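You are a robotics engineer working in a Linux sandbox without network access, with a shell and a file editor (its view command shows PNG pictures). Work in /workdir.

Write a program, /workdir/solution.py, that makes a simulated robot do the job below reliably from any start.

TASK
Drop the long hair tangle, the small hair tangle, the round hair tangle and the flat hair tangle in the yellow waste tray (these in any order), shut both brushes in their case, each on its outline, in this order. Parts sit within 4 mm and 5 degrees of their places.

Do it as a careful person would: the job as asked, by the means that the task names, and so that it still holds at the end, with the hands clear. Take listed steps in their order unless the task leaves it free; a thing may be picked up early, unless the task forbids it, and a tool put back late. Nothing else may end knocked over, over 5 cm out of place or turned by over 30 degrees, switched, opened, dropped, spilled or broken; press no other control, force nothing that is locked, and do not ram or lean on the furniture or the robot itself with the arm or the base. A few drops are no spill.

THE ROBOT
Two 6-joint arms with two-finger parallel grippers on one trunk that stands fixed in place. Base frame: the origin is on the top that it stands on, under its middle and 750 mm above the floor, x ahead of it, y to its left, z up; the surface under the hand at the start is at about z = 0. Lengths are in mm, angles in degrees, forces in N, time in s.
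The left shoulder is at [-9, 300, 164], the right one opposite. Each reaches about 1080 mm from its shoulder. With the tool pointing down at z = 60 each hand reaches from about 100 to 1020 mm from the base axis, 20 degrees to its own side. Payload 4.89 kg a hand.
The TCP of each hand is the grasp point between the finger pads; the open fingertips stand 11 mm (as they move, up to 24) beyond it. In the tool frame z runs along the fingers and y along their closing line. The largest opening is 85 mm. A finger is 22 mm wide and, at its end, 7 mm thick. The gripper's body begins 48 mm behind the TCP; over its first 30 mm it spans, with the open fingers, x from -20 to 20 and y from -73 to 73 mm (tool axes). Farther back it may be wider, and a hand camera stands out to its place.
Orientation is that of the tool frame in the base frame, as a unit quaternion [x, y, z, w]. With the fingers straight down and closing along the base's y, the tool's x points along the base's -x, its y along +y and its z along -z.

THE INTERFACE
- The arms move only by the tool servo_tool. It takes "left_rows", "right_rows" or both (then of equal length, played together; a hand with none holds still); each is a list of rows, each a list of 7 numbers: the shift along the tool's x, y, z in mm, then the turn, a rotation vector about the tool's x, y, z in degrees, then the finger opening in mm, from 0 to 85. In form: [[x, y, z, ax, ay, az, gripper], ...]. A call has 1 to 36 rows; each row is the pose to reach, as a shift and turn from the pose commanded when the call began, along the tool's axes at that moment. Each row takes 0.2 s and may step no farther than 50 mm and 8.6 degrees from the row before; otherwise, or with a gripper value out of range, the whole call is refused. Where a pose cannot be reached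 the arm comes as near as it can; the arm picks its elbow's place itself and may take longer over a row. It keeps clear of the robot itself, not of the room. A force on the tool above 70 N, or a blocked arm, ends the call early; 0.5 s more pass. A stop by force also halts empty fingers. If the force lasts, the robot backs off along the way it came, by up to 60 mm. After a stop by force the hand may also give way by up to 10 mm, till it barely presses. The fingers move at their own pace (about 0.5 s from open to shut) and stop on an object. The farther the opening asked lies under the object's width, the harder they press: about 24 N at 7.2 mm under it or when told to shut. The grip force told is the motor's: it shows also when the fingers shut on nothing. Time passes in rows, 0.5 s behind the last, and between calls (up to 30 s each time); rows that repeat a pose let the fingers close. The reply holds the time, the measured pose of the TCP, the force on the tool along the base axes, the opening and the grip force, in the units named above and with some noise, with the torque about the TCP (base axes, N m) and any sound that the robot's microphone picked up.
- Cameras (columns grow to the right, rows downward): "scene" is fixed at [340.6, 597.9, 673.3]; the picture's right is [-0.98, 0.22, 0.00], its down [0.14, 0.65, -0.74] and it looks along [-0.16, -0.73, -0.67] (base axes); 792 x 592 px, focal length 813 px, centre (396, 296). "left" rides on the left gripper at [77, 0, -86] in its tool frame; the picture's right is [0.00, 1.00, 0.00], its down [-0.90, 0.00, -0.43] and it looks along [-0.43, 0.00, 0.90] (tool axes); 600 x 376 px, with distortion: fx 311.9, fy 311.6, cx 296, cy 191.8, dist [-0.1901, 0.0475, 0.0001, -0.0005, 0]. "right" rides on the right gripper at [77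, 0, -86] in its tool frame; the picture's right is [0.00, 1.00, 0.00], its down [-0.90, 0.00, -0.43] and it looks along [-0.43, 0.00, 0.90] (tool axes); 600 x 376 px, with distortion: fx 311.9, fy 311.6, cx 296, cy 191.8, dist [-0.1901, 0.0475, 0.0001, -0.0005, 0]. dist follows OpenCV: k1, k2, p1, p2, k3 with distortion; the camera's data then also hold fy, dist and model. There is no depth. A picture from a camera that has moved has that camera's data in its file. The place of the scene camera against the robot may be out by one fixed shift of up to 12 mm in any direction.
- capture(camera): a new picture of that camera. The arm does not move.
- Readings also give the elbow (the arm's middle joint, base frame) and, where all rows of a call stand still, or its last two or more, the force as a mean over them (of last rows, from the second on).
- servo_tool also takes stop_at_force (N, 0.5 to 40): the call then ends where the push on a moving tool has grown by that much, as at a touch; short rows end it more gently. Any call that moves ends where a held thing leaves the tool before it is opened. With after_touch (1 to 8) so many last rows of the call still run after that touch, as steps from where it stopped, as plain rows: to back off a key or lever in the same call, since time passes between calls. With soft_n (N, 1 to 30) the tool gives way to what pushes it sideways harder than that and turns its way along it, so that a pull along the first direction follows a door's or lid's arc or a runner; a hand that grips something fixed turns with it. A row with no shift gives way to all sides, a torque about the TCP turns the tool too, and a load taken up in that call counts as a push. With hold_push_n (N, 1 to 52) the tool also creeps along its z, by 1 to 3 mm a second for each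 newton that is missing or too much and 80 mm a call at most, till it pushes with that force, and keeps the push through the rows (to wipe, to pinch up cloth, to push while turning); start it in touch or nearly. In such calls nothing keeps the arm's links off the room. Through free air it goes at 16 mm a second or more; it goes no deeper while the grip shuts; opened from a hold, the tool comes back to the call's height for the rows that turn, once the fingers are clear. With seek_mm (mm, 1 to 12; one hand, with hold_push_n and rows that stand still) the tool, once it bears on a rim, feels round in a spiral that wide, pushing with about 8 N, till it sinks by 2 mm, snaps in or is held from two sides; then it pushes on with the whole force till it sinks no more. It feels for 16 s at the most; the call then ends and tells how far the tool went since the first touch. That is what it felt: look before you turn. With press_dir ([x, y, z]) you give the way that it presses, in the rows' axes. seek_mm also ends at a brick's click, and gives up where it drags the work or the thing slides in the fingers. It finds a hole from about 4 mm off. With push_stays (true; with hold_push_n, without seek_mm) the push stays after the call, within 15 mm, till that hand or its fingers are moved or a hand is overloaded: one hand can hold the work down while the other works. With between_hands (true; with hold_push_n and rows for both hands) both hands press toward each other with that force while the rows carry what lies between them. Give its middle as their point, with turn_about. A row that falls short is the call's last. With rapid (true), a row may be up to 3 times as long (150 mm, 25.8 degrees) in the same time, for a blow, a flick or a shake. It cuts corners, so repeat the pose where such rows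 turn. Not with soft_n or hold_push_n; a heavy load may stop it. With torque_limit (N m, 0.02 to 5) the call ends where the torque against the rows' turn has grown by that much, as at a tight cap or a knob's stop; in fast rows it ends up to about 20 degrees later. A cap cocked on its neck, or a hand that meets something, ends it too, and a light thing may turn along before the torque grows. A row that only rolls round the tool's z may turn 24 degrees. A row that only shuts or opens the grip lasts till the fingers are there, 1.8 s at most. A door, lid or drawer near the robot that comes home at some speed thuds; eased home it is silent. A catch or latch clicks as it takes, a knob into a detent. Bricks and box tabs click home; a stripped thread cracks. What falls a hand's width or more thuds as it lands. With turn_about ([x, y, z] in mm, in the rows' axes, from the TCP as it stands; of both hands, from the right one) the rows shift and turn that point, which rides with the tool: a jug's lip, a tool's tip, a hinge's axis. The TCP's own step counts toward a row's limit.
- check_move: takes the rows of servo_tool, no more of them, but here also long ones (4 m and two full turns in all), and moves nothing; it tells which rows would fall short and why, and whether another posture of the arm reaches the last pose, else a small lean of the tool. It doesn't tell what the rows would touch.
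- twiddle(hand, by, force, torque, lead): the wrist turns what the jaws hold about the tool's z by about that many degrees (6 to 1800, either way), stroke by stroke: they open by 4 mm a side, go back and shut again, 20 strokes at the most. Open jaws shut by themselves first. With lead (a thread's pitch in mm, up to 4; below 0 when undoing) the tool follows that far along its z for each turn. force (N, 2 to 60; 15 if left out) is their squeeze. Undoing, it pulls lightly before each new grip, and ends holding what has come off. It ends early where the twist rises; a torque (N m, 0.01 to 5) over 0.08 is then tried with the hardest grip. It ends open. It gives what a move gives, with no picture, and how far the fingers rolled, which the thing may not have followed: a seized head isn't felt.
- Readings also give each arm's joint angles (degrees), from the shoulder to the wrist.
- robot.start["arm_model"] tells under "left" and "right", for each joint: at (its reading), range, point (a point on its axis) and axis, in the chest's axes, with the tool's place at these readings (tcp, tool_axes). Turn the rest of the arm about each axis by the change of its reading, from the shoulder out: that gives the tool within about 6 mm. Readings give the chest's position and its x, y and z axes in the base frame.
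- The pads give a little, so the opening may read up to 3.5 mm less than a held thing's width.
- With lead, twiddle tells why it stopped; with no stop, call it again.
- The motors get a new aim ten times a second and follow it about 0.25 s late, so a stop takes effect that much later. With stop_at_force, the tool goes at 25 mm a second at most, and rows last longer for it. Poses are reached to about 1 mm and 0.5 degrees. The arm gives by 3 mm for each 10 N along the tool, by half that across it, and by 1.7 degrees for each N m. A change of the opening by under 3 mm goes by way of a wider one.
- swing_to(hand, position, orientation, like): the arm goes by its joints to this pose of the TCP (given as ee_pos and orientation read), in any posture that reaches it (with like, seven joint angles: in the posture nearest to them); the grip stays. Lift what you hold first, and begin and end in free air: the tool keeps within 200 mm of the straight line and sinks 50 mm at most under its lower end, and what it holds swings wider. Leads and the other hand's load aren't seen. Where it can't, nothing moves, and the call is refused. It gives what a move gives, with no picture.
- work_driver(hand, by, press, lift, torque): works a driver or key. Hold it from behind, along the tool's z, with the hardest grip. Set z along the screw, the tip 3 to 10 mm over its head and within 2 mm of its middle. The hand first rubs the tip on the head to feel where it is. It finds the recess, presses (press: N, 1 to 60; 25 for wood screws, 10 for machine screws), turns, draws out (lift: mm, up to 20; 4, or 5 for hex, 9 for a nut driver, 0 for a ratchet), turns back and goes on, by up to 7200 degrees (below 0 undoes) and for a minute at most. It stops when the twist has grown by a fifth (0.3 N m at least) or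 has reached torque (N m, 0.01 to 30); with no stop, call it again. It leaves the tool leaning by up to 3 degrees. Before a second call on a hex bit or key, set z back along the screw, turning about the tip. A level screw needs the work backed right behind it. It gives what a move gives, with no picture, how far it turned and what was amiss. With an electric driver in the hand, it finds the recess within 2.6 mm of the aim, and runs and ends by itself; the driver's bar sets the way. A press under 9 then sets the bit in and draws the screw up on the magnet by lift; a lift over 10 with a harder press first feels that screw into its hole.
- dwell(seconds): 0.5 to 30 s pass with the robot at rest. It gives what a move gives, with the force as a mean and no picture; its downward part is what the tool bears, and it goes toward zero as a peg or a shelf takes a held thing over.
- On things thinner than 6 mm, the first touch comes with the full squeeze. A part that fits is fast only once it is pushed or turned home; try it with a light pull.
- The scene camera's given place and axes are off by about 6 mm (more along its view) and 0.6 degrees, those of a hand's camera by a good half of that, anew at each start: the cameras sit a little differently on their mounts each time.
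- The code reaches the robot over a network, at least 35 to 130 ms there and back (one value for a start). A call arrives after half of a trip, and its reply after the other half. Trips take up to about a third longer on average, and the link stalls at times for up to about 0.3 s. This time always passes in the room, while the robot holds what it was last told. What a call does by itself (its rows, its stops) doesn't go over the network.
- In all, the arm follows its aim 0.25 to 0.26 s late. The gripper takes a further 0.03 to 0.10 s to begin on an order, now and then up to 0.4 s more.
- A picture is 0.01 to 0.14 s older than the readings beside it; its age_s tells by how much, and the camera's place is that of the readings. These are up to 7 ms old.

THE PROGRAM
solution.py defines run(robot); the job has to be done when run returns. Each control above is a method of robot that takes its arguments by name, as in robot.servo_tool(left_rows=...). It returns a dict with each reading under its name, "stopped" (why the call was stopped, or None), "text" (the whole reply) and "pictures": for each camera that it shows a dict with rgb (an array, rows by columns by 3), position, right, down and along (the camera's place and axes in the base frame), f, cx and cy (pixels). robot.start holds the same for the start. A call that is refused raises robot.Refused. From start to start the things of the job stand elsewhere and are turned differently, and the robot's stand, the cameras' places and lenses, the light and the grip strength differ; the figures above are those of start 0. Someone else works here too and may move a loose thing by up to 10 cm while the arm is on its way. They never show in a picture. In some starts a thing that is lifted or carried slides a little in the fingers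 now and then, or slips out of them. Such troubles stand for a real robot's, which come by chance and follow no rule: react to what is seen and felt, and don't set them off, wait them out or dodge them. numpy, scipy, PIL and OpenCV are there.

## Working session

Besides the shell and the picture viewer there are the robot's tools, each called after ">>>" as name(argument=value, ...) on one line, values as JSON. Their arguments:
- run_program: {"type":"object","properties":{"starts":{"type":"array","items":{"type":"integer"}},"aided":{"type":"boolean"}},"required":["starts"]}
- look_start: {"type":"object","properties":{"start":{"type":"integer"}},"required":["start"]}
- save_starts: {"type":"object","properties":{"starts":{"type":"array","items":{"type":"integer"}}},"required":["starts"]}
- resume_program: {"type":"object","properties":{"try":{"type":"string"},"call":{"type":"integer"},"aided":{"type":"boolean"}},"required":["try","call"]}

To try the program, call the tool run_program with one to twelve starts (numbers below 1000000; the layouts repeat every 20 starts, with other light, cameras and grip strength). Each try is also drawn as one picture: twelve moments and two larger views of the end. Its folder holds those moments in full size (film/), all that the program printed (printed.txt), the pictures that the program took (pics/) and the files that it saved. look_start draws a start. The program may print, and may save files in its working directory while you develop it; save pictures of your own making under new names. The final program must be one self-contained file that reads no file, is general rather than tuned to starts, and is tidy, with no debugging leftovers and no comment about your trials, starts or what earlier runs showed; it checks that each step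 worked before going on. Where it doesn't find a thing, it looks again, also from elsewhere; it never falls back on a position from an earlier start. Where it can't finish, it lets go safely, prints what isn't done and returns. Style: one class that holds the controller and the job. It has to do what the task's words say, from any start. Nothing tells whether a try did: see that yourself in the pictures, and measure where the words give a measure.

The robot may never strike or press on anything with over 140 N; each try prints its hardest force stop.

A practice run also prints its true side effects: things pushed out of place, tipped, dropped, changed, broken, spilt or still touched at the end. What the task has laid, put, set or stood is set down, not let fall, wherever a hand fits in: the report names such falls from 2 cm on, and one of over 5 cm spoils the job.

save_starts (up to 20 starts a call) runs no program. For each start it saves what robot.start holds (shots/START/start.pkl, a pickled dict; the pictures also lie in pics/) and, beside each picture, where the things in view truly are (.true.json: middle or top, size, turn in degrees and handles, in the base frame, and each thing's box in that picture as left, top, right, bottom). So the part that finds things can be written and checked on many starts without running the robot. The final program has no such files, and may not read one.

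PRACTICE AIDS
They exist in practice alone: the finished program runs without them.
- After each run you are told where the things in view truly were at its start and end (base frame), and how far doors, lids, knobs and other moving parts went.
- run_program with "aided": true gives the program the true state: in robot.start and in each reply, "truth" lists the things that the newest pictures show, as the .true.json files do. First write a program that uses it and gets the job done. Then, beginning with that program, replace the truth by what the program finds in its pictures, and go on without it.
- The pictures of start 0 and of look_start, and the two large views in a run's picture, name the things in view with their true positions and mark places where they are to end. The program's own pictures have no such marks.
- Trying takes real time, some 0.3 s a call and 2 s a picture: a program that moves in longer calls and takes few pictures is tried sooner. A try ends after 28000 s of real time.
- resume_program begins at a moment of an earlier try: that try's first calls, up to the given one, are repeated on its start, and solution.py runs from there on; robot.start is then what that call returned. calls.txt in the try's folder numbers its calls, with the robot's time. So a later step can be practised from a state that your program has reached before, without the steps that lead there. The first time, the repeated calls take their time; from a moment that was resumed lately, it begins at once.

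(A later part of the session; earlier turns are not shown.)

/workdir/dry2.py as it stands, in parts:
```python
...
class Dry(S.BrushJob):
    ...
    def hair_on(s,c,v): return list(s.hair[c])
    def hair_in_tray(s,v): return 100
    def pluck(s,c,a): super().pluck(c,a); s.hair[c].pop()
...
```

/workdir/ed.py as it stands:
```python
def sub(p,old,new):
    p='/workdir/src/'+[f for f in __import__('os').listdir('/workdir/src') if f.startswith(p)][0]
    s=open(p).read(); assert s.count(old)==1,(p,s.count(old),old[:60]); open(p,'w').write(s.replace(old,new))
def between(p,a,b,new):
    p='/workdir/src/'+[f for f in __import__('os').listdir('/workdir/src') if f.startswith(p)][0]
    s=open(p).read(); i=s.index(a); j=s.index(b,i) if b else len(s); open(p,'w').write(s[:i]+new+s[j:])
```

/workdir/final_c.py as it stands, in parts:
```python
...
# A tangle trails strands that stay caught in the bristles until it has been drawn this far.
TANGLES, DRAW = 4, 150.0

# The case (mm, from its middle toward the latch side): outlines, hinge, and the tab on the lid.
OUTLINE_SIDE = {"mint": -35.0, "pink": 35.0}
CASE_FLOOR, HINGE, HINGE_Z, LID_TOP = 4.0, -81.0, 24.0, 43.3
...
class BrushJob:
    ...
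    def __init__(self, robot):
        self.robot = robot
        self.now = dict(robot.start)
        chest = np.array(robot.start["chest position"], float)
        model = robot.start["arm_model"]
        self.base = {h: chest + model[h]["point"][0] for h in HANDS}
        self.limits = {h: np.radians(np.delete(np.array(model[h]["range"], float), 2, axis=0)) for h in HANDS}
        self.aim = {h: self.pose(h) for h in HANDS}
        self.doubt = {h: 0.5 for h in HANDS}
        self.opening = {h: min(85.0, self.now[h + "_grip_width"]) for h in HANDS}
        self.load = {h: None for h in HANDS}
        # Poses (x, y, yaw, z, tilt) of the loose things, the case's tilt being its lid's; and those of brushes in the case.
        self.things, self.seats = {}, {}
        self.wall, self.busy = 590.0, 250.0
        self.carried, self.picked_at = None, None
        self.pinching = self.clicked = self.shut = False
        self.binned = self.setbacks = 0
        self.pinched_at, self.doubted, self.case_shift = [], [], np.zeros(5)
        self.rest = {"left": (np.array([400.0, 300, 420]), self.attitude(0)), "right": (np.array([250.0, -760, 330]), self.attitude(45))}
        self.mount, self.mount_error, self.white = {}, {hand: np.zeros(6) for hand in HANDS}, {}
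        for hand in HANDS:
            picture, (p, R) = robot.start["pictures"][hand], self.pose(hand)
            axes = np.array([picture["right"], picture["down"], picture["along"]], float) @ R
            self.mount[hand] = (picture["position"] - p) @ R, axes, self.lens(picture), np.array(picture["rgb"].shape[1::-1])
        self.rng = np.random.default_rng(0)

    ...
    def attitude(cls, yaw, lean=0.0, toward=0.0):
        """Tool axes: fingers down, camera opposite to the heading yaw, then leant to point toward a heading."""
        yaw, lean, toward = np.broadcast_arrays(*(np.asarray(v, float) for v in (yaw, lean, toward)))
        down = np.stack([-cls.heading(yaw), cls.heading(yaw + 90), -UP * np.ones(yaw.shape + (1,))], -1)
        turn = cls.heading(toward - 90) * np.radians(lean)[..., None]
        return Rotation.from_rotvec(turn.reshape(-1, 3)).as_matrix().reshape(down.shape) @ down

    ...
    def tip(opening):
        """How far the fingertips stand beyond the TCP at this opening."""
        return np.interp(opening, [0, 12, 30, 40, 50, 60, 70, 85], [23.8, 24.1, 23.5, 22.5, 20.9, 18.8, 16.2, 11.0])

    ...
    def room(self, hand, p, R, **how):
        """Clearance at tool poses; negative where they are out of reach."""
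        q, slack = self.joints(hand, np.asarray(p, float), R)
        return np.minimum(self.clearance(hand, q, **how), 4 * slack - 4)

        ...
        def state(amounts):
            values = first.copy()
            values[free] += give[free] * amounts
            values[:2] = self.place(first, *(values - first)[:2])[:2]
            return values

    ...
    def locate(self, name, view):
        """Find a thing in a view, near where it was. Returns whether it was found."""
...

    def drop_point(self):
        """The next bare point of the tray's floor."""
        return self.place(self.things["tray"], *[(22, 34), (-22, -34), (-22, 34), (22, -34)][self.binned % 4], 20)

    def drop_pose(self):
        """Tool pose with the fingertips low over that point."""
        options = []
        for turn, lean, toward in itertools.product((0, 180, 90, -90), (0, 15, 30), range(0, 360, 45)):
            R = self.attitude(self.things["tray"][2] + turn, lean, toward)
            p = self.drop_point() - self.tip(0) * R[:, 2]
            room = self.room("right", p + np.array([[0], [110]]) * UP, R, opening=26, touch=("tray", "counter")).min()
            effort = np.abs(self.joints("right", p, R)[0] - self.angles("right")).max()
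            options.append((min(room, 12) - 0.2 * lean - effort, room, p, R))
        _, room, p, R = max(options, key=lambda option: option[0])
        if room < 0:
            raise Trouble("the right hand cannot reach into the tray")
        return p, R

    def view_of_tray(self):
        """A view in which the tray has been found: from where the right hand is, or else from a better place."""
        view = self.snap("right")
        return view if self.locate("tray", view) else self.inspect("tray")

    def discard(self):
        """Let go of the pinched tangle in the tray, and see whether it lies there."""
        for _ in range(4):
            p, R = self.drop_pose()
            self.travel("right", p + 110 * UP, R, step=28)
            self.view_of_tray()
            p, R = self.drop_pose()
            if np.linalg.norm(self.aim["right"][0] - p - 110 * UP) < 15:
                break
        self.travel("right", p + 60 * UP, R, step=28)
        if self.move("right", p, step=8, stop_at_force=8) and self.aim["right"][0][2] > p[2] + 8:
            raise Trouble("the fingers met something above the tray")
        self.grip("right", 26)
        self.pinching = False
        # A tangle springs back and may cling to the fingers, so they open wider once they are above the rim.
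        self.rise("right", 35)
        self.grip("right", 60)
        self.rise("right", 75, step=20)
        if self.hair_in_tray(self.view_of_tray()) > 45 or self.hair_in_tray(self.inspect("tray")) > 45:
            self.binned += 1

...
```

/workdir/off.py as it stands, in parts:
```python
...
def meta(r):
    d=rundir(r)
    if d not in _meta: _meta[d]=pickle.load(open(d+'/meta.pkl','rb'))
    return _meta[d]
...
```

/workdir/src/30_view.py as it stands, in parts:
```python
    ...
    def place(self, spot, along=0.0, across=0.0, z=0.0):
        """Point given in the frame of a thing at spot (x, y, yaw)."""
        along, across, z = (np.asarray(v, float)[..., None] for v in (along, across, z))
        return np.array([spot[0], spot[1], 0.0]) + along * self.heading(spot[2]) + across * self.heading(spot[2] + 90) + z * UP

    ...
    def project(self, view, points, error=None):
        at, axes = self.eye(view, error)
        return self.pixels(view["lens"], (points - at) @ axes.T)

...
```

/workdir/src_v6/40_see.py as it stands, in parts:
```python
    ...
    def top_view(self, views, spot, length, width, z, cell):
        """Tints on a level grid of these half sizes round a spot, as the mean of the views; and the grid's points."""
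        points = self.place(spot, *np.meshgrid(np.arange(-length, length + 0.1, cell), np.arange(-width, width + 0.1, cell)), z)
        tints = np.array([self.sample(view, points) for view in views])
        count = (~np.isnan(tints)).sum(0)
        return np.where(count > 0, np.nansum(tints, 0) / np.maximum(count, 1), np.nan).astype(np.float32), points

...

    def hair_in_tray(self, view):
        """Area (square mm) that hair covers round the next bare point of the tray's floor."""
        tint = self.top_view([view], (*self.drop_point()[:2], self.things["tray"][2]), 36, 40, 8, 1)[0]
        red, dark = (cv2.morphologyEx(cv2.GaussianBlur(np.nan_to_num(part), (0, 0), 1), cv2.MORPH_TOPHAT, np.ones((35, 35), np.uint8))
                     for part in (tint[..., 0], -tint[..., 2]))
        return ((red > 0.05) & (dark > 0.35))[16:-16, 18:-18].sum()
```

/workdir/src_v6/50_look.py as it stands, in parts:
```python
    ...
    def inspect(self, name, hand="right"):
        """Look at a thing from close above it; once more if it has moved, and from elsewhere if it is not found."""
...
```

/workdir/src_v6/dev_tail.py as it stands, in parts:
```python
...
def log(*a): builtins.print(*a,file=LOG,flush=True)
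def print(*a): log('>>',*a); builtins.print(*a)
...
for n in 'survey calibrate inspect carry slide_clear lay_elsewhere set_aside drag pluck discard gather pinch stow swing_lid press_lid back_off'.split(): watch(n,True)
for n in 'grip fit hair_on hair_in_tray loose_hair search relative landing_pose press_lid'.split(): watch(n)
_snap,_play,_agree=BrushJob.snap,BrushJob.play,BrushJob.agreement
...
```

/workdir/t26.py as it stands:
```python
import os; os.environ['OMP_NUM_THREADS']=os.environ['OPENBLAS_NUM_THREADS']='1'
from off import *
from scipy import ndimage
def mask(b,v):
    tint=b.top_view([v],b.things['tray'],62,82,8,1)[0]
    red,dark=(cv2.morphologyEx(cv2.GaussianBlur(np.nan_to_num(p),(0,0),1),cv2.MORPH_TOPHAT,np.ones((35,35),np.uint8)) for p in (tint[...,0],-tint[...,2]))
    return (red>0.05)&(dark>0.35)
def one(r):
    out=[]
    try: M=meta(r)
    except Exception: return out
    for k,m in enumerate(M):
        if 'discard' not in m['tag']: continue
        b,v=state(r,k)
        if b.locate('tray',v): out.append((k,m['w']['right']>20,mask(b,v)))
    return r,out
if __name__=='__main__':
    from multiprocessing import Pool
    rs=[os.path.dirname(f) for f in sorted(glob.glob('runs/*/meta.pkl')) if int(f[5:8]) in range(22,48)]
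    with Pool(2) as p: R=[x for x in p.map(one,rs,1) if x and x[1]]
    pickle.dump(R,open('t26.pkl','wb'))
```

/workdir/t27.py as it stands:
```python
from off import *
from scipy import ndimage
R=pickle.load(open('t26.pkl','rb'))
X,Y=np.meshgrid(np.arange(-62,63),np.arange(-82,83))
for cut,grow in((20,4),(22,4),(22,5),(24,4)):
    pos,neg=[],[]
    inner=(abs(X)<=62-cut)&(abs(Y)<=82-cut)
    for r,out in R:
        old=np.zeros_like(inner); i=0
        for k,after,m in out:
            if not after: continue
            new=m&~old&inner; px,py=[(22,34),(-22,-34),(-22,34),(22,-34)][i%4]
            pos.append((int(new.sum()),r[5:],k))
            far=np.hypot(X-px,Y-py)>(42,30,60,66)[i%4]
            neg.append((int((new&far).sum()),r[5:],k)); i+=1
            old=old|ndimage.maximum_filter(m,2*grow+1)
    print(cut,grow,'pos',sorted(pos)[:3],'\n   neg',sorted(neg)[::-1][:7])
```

```bash
cd /workdir && cat > t28.py <<'E'
from t26 import *
rows=[]
for r in ('019_start22','021_start50012','020_start1007','021_start50013','020_start1011','034_start60016'):
    M=meta(r); row=[]
    for k,m in enumerate(M):
        if 'discard' in m['tag'] and m['w']['right']>20:
            b,v=state(r,k); b.locate('tray',v)
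            pts=b.place(b.things['tray'],*np.meshgrid(np.arange(-62,63),np.arange(-82,83)),8); uv=b.project(v,pts).astype(np.float32)
            im=cv2.remap((255*(v['rgb'][...,::-1]/255.)**0.6).astype(np.uint8),uv[...,0],uv[...,1],cv2.INTER_LINEAR)
            row+= [im,np.dstack([255*mask(b,v).astype(np.uint8)]*3)]
    rows.append(np.hstack((row+[row[0]*0]*8)[:8]))
cv2.imwrite('v/a.png',np.hstack([np.vstack(rows[:3]),np.vstack(rows[3:])]))
E
python3 t28.py
```

```text
(no output)
```

View /workdir/v/a.png

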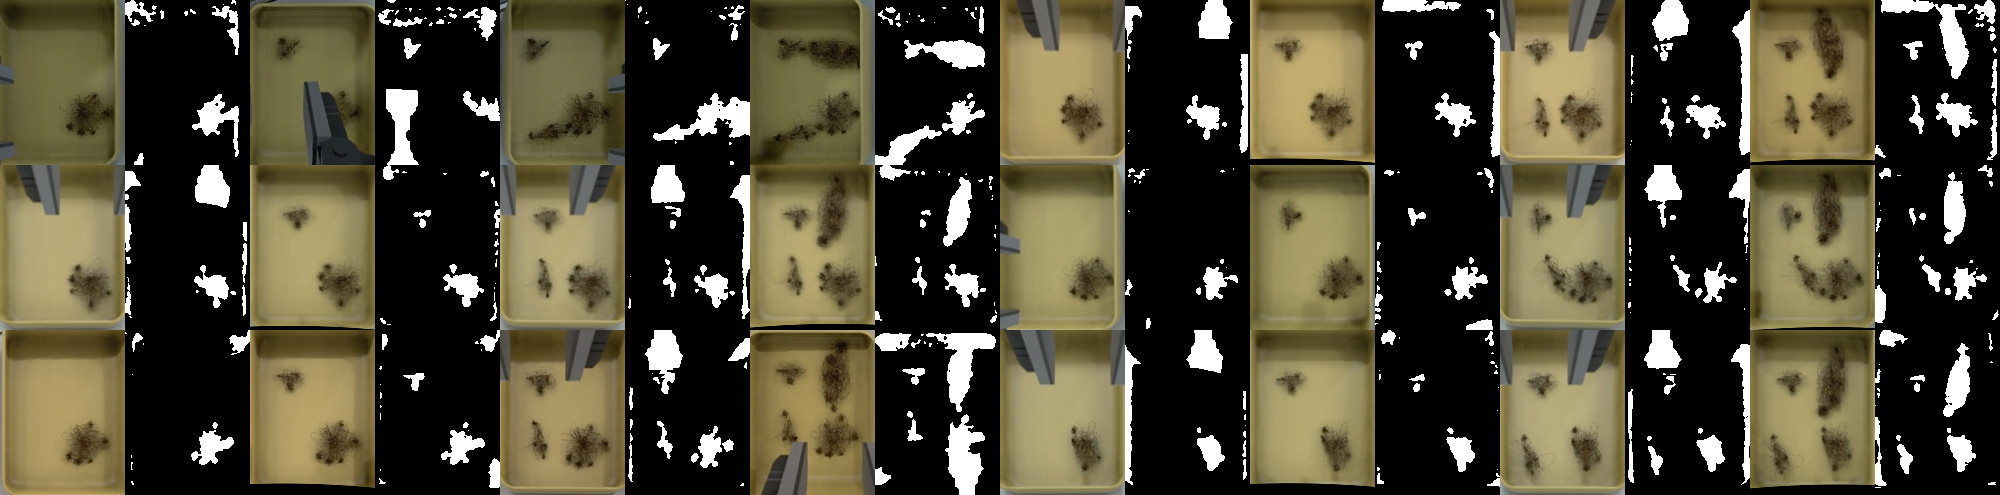

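```bash
cd /workdir && sed -i 's/np.nan_to_num(p),/np.nan_to_num(p,nan=np.nanmedian(p)),/; s/in range(22,48)/in (19,20,21,43,45,46,47)/' t26.py && python3 t26.py && python3 t27.py
```

```text
20 4 pos [(106, '047_start71005', 16), (111, '047_start71001', 16), (114, '021_start50017', 18)] 
   neg [(263, '020_start1007', 23), (170, '020_start1004', 16), (164, '021_start50017', 14), (75, '021_start50012', 12), (70, '020_start1006', 18), (69, '020_start1011', 25), (61, '020_start1005', 14)]
22 4 pos [(106, '047_start71005', 16), (111, '047_start71001', 16), (114, '021_start50017', 18)] 
   neg [(203, '020_start1007', 23), (108, '021_start50017', 14), (106, '020_start1004', 16), (53, '021_start50012', 12), (47, '020_start1006', 18), (39, '020_start1005', 14), (36, '020_start1011', 25)]
22 5 pos [(106, '047_start71005', 16), (111, '047_start71001', 16), (114, '021_start50017', 18)] 
   neg [(203, '020_start1007', 23), (108, '021_start50017', 14), (106, '020_start1004', 16), (53, '021_start50012', 12), (42, '020_start1006', 18), (39, '020_start1005', 14), (36, '020_start1011', 25)]
24 4 pos [(106, '047_start71005', 16), (111, '047_start71001', 16), (114, '021_start50017', 18)] 
   neg [(135, '020_start1007', 23), (62, '021_start50017', 14), (41, '020_start1004', 16), (23, '021_start50012', 12), (20, '020_start1006', 18), (19, '020_start1005', 14), (18, '021_start50013', 14)]
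```

```bash
cd /workdir && python3 - <<'E'
from ed import *
between('40','    def hair_in_tray(self, view):',None,'''    def hair_in_tray(self, view):
        """Which square millimetres of the tray's floor hair covers, away from the shadows of its walls."""
        tint = self.top_view([view], self.things["tray"], 62, 82, 8, 1)[0]
        tint = cv2.GaussianBlur(np.where(np.isnan(tint), np.nanmedian(tint, axis=(0, 1)), tint), (0, 0), 1)
        red, dark = (cv2.morphologyEx(part, cv2.MORPH_TOPHAT, np.ones((35, 35), np.uint8)) for part in (tint[..., 0], -tint[..., 2]))
        return ((red > 0.05) & (dark > 0.35))[25:-25, 25:-25]

''')
between('60','    def drop_point(self):','            room = self.room("right", p + np.array([[0], [110]])','''    def drop_pose(self):
        """Tool pose with the fingertips low over the next bare point of the tray's floor."""
        options, point = [], self.place(self.things["tray"], *DROP_POINTS[self.binned % TANGLES], 20)
        for turn, lean, toward in itertools.product((0, 180, 90, -90), (0, 15, 30), range(0, 360, 45)):
            R = self.attitude(self.things["tray"][2] + turn, lean, toward)
            p = point - self.tip(0) * R[:, 2]
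''')
sub('60','''    def discard(self):
''','''    def landed(self, view):
        """Whether a view of the tray shows hair that was not there before; that is then noted."""
        hair = self.hair_in_tray(view)
        if (hair & ~self.hair_seen).sum() < 60:
            return False
        self.hair_seen = self.hair_seen | ndimage.maximum_filter(hair, 9)
        return True

    def discard(self):
''')
sub('60','if self.hair_in_tray(self.view_of_tray()) > 45 or self.hair_in_tray(self.inspect("tray")) > 45:','if self.landed(self.view_of_tray()) or self.landed(self.inspect("tray")):')
sub('10','''        self.pinched_at, self.doubted, self.case_shift = [], [], np.zeros(5)
''','''        self.pinched_at, self.doubted, self.hair_seen, self.case_shift = [], [], np.False_, np.zeros(5)
''')
sub('00','''TANGLES, DRAW = 4, 150.0
''','''TANGLES, DRAW = 4, 150.0
# Where in the tray (mm, from its middle) the tangles are let go, one after the other.
DROP_POINTS = ((22, 34), (-22, -34), (-22, 34), (22, -34))
''')
E
tail -c 300 src/40_see.py | cat -A | tail -3; head -3 src/50_look.py
sed -i 's/def hair_in_tray(s,v): return 100/def landed(s,v): return True/' dry2.py; sed -i 's/hair_on hair_in_tray loose_hair/hair_on landed loose_hair/' src/dev_tail.py
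cat > t29.py <<'E'
import os; os.environ['OMP_NUM_THREADS']=os.environ['OPENBLAS_NUM_THREADS']='1'
from off import *
import re
def one(r):
    M=meta(r); seen=np.False_; out=[]
    old=list(map(int,re.findall(r'hair_in_tray -> (\d+)',open(r+'/log.txt').read())))
    for k,m in enumerate(M):
        if 'discard' in m['tag'] and m['w']['right']>20:
            b,v=state(r,k)
            if not b.locate('tray',v): continue
            b.hair_seen=seen; n=int((b.hair_in_tray(v)&~seen).sum()); b.landed(v); seen=b.hair_seen; out.append(n)
    return r[5:],out,old
if __name__=='__main__':
    from multiprocessing import Pool
    rs=[os.path.dirname(f) for f in sorted(glob.glob('runs/*/meta.pkl')) if int(f[5:8])>=19]
    with Pool(2) as p: R=[x for x in p.map(one,rs,1) if x[1]]
    ok=[x for x in R if len(x[1])==4 and min(x[1])>=60]; print(len(ok),'plain runs, least',min(min(x[1]) for x in ok))
    for x in R:
        if x not in ok: print(*x)
E
python3 t29.py
```

```text
        red, dark = (cv2.morphologyEx(part, cv2.MORPH_TOPHAT, np.ones((35, 35), np.uint8)) for part in (tint[..., 0], -tint[..., 2]))$
        return ((red > 0.05) & (dark > 0.35))[25:-25, 25:-25]$
$
    # ------------------------------------------------------------------ looking

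    def survey(self):
42 plain runs, least 62
022_start60000 [0, 0, 202, 204, 999, 793] [0, 0, 202, 178, 859, 740]
022_start60002 [784, 275, 0, 0, 979, 0, 0, 0, 0, 270] [833, 241, 0, 0, 910, 0, 0, 0, 0, 295]
022_start60009 [0, 0, 160, 156, 883, 0, 0, 0, 0, 0, 0, 0, 0, 0, 0, 2, 0, 0, 0, 0, 0, 0, 0, 2, 0, 0, 0, 0, 0, 0, 1, 0, 0, 17, 11, 19, 9, 19, 4] [0, 0, 160, 212, 857, 0, 0, 0, 0, 0, 0, 0, 0, 0, 0, 0, 0, 0, 0, 0, 0, 0, 0, 0, 0, 0, 0, 0, 0, 0, 0, 0, 0, 0, 0, 0, 0, 0, 0]
022_start60014 [636, 0, 0, 0, 0, 0, 0, 1295, 18, 9, 1, 12, 3, 10] [647, 0, 0, 0, 0, 1, 0, 1121, 2, 0, 0, 2, 2, 4]
024_start60000 [0, 0, 0, 0, 256, 1074, 0, 0, 0, 0, 0, 0, 0, 0, 0, 0, 0, 0, 0, 0, 0, 0, 0, 0, 0, 0, 0, 0, 0, 0, 0, 0, 0, 0, 0, 0] [0, 0, 30, 0, 297, 831, 0, 0, 0, 0, 0, 0, 0, 0, 0, 0, 0, 0, 0, 0, 0, 0, 0, 0, 0, 0, 0, 0, 0, 0, 0, 0, 0, 0, 0, 0]
024_start60002 [747, 236, 0, 0, 958, 8, 0, 3, 0] [816, 234, 0, 0, 887, 0, 0, 0, 0]
024_start60009 [0, 0, 160, 218, 910, 787] [0, 0, 160, 303, 887, 625]
024_start60014 [727, 2, 0, 3, 0, 0, 0, 1297, 418] [739, 0, 0, 0, 0, 0, 0, 1003, 109]
025_start60000 [723, 196, 0, 0, 922, 348] [836, 196, 0, 0, 868, 289]
025_start60005 [1, 0, 215, 66, 0, 1001, 207, 522] [0, 0, 178, 0, 0, 900, 220, 642]
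025_start60011 [0, 1, 0, 0, 0, 0, 0, 0, 0, 0, 0, 0, 0, 1, 0, 0, 0, 0, 0, 0, 0, 0, 0, 1, 0, 0, 0, 0, 0, 0, 0, 0, 0, 0, 0, 0, 0, 1, 0, 0, 0, 0, 0, 1, 0, 0, 0, 1, 0, 0, 0, 0, 0, 0, 0, 2, 0, 0, 0, 0, 0, 0, 0, 1, 0, 0] [0, 0, 0, 0, 0, 0, 0, 0, 0, 0, 0, 0, 0, 0, 0, 0, 0, 0, 0, 0, 0, 0, 0, 0, 0, 0, 0, 0, 0, 0, 0, 0, 0, 0, 0, 0, 0, 0, 0, 0, 0, 0, 0, 0, 0, 0, 0, 0, 0, 0, 0, 0, 0, 0, 0, 0, 0, 0, 0, 0, 0, 0, 0, 0, 0, 0]
036_start60004 [0, 2] [0, 0]
036_start60008 [0, 8, 211, 280, 918, 357, 584] [0, 0, 141, 213, 865, 0, 424]
036_start60011 [637, 148, 2, 0, 940, 228] [647, 148, 0, 0, 913, 228]
036_start60017 [0, 0, 205, 173, 938, 617] [0, 0, 176, 173, 894, 318]
036_start60019 [589, 0, 0, 109, 637, 112] [633, 0, 0, 104, 613, 112]
```

```bash
cd /workdir && ls && cat mkfinal.sh && diff -r src src_v6
```

```text
chk.py
chk2.py
col.py
crop.py
d1.log
d2.log
dbg.py
dry.py
dry2.py
ds.py
ed.py
exp.py
fails.py
feas.py
final_a.py
final_b.py
final_c.py
force.py
g1.log
g2.log
gen.py
geo.py
gshow.py
gstate.pkl
hard.py
hard1.pkl
hard2.log
hard3.log
hard3.pkl
inj.sh
inj_lib.py
inj_now.py
jumps.py
lg.sh
lib0.py
log.txt
low.sh
meta.pkl
mkaid.sh
mkdev.sh
mkexp.sh
mkfinal.sh
mkforce.sh
mkres.py
mont.py
off.py
pics
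res_now.py
runs
seats.py
shots
solution.py
solution_aided.py
src
src_aided
src_v2
src_v3
src_v4
src_v5
src_v6
start0
t.py
t1.py
t10.py
t11.py
t12.py
t13.py
t14.py
t15.py
t16.py
t17.py
t18.py
t19.py
t2.py
t20.py
t21.py
t22.py
t23.pkl
t23.py
t24.py
t25.py
t26.pkl
t26.py
t27.py
t28.py
t29.py
t3.py
t4.py
t5.py
t6.py
t7.py
t8.py
t9.py
tfp.py
thead.py
thead2.py
tneg.py
tr.py
trays.py
troute.py
v
vb.py
cat src/[0-9]*.py > solution.py
diff -r src/00_head.py src_v6/00_head.py
38,39d37
< # Where in the tray (mm, from its middle) the tangles are let go, one after the other.
< DROP_POINTS = ((22, 34), (-22, -34), (-22, 34), (22, -34))
diff -r src/10_kin.py src_v6/10_kin.py
18c18
<         self.pinched_at, self.doubted, self.hair_seen, self.case_shift = [], [], np.False_, np.zeros(5)
---
>         self.pinched_at, self.doubted, self.case_shift = [], [], np.zeros(5)
diff -r src/40_see.py src_v6/40_see.py
214,218c214,218
<         """Which square millimetres of the tray's floor hair covers, away from the shadows of its walls."""
<         tint = self.top_view([view], self.things["tray"], 62, 82, 8, 1)[0]
<         tint = cv2.GaussianBlur(np.where(np.isnan(tint), np.nanmedian(tint, axis=(0, 1)), tint), (0, 0), 1)
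<         red, dark = (cv2.morphologyEx(part, cv2.MORPH_TOPHAT, np.ones((35, 35), np.uint8)) for part in (tint[..., 0], -tint[..., 2]))
<         return ((red > 0.05) & (dark > 0.35))[25:-25, 25:-25]
---
>         """Area (square mm) that hair covers round the next bare point of the tray's floor."""
>         tint = self.top_view([view], (*self.drop_point()[:2], self.things["tray"][2]), 36, 40, 8, 1)[0]
>         red, dark = (cv2.morphologyEx(cv2.GaussianBlur(np.nan_to_num(part), (0, 0), 1), cv2.MORPH_TOPHAT, np.ones((35, 35), np.uint8))
>                      for part in (tint[..., 0], -tint[..., 2]))
>         return ((red > 0.05) & (dark > 0.35))[16:-16, 18:-18].sum()
diff -r src/60_job.py src_v6/60_job.py
308a309,312
>     def drop_point(self):
>         """The next bare point of the tray's floor."""
>         return self.place(self.things["tray"], *[(22, 34), (-22, -34), (-22, 34), (22, -34)][self.binned % 4], 20)
> 
310,311c314,315
<         """Tool pose with the fingertips low over the next bare point of the tray's floor."""
<         options, point = [], self.place(self.things["tray"], *DROP_POINTS[self.binned % TANGLES], 20)
---
>         """Tool pose with the fingertips low over that point."""
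>         options = []
314c318
<             p = point - self.tip(0) * R[:, 2]
---
>             p = self.drop_point() - self.tip(0) * R[:, 2]
328,335d331
<     def landed(self, view):
<         """Whether a view of the tray shows hair that was not there before; that is then noted."""
<         hair = self.hair_in_tray(view)
<         if (hair & ~self.hair_seen).sum() < 60:
<             return False
<         self.hair_seen = self.hair_seen | ndimage.maximum_filter(hair, 9)
<         return True
< 
354c350
<         if self.landed(self.view_of_tray()) or self.landed(self.inspect("tray")):
---
>         if self.hair_in_tray(self.view_of_tray()) > 45 or self.hair_in_tray(self.inspect("tray")) > 45:
diff -r src/dev_tail.py src_v6/dev_tail.py
27c27
< for n in 'grip fit hair_on landed loose_hair search relative landing_pose press_lid'.split(): watch(n)
---
> for n in 'grip fit hair_on hair_in_tray loose_hair search relative landing_pose press_lid'.split(): watch(n)
```

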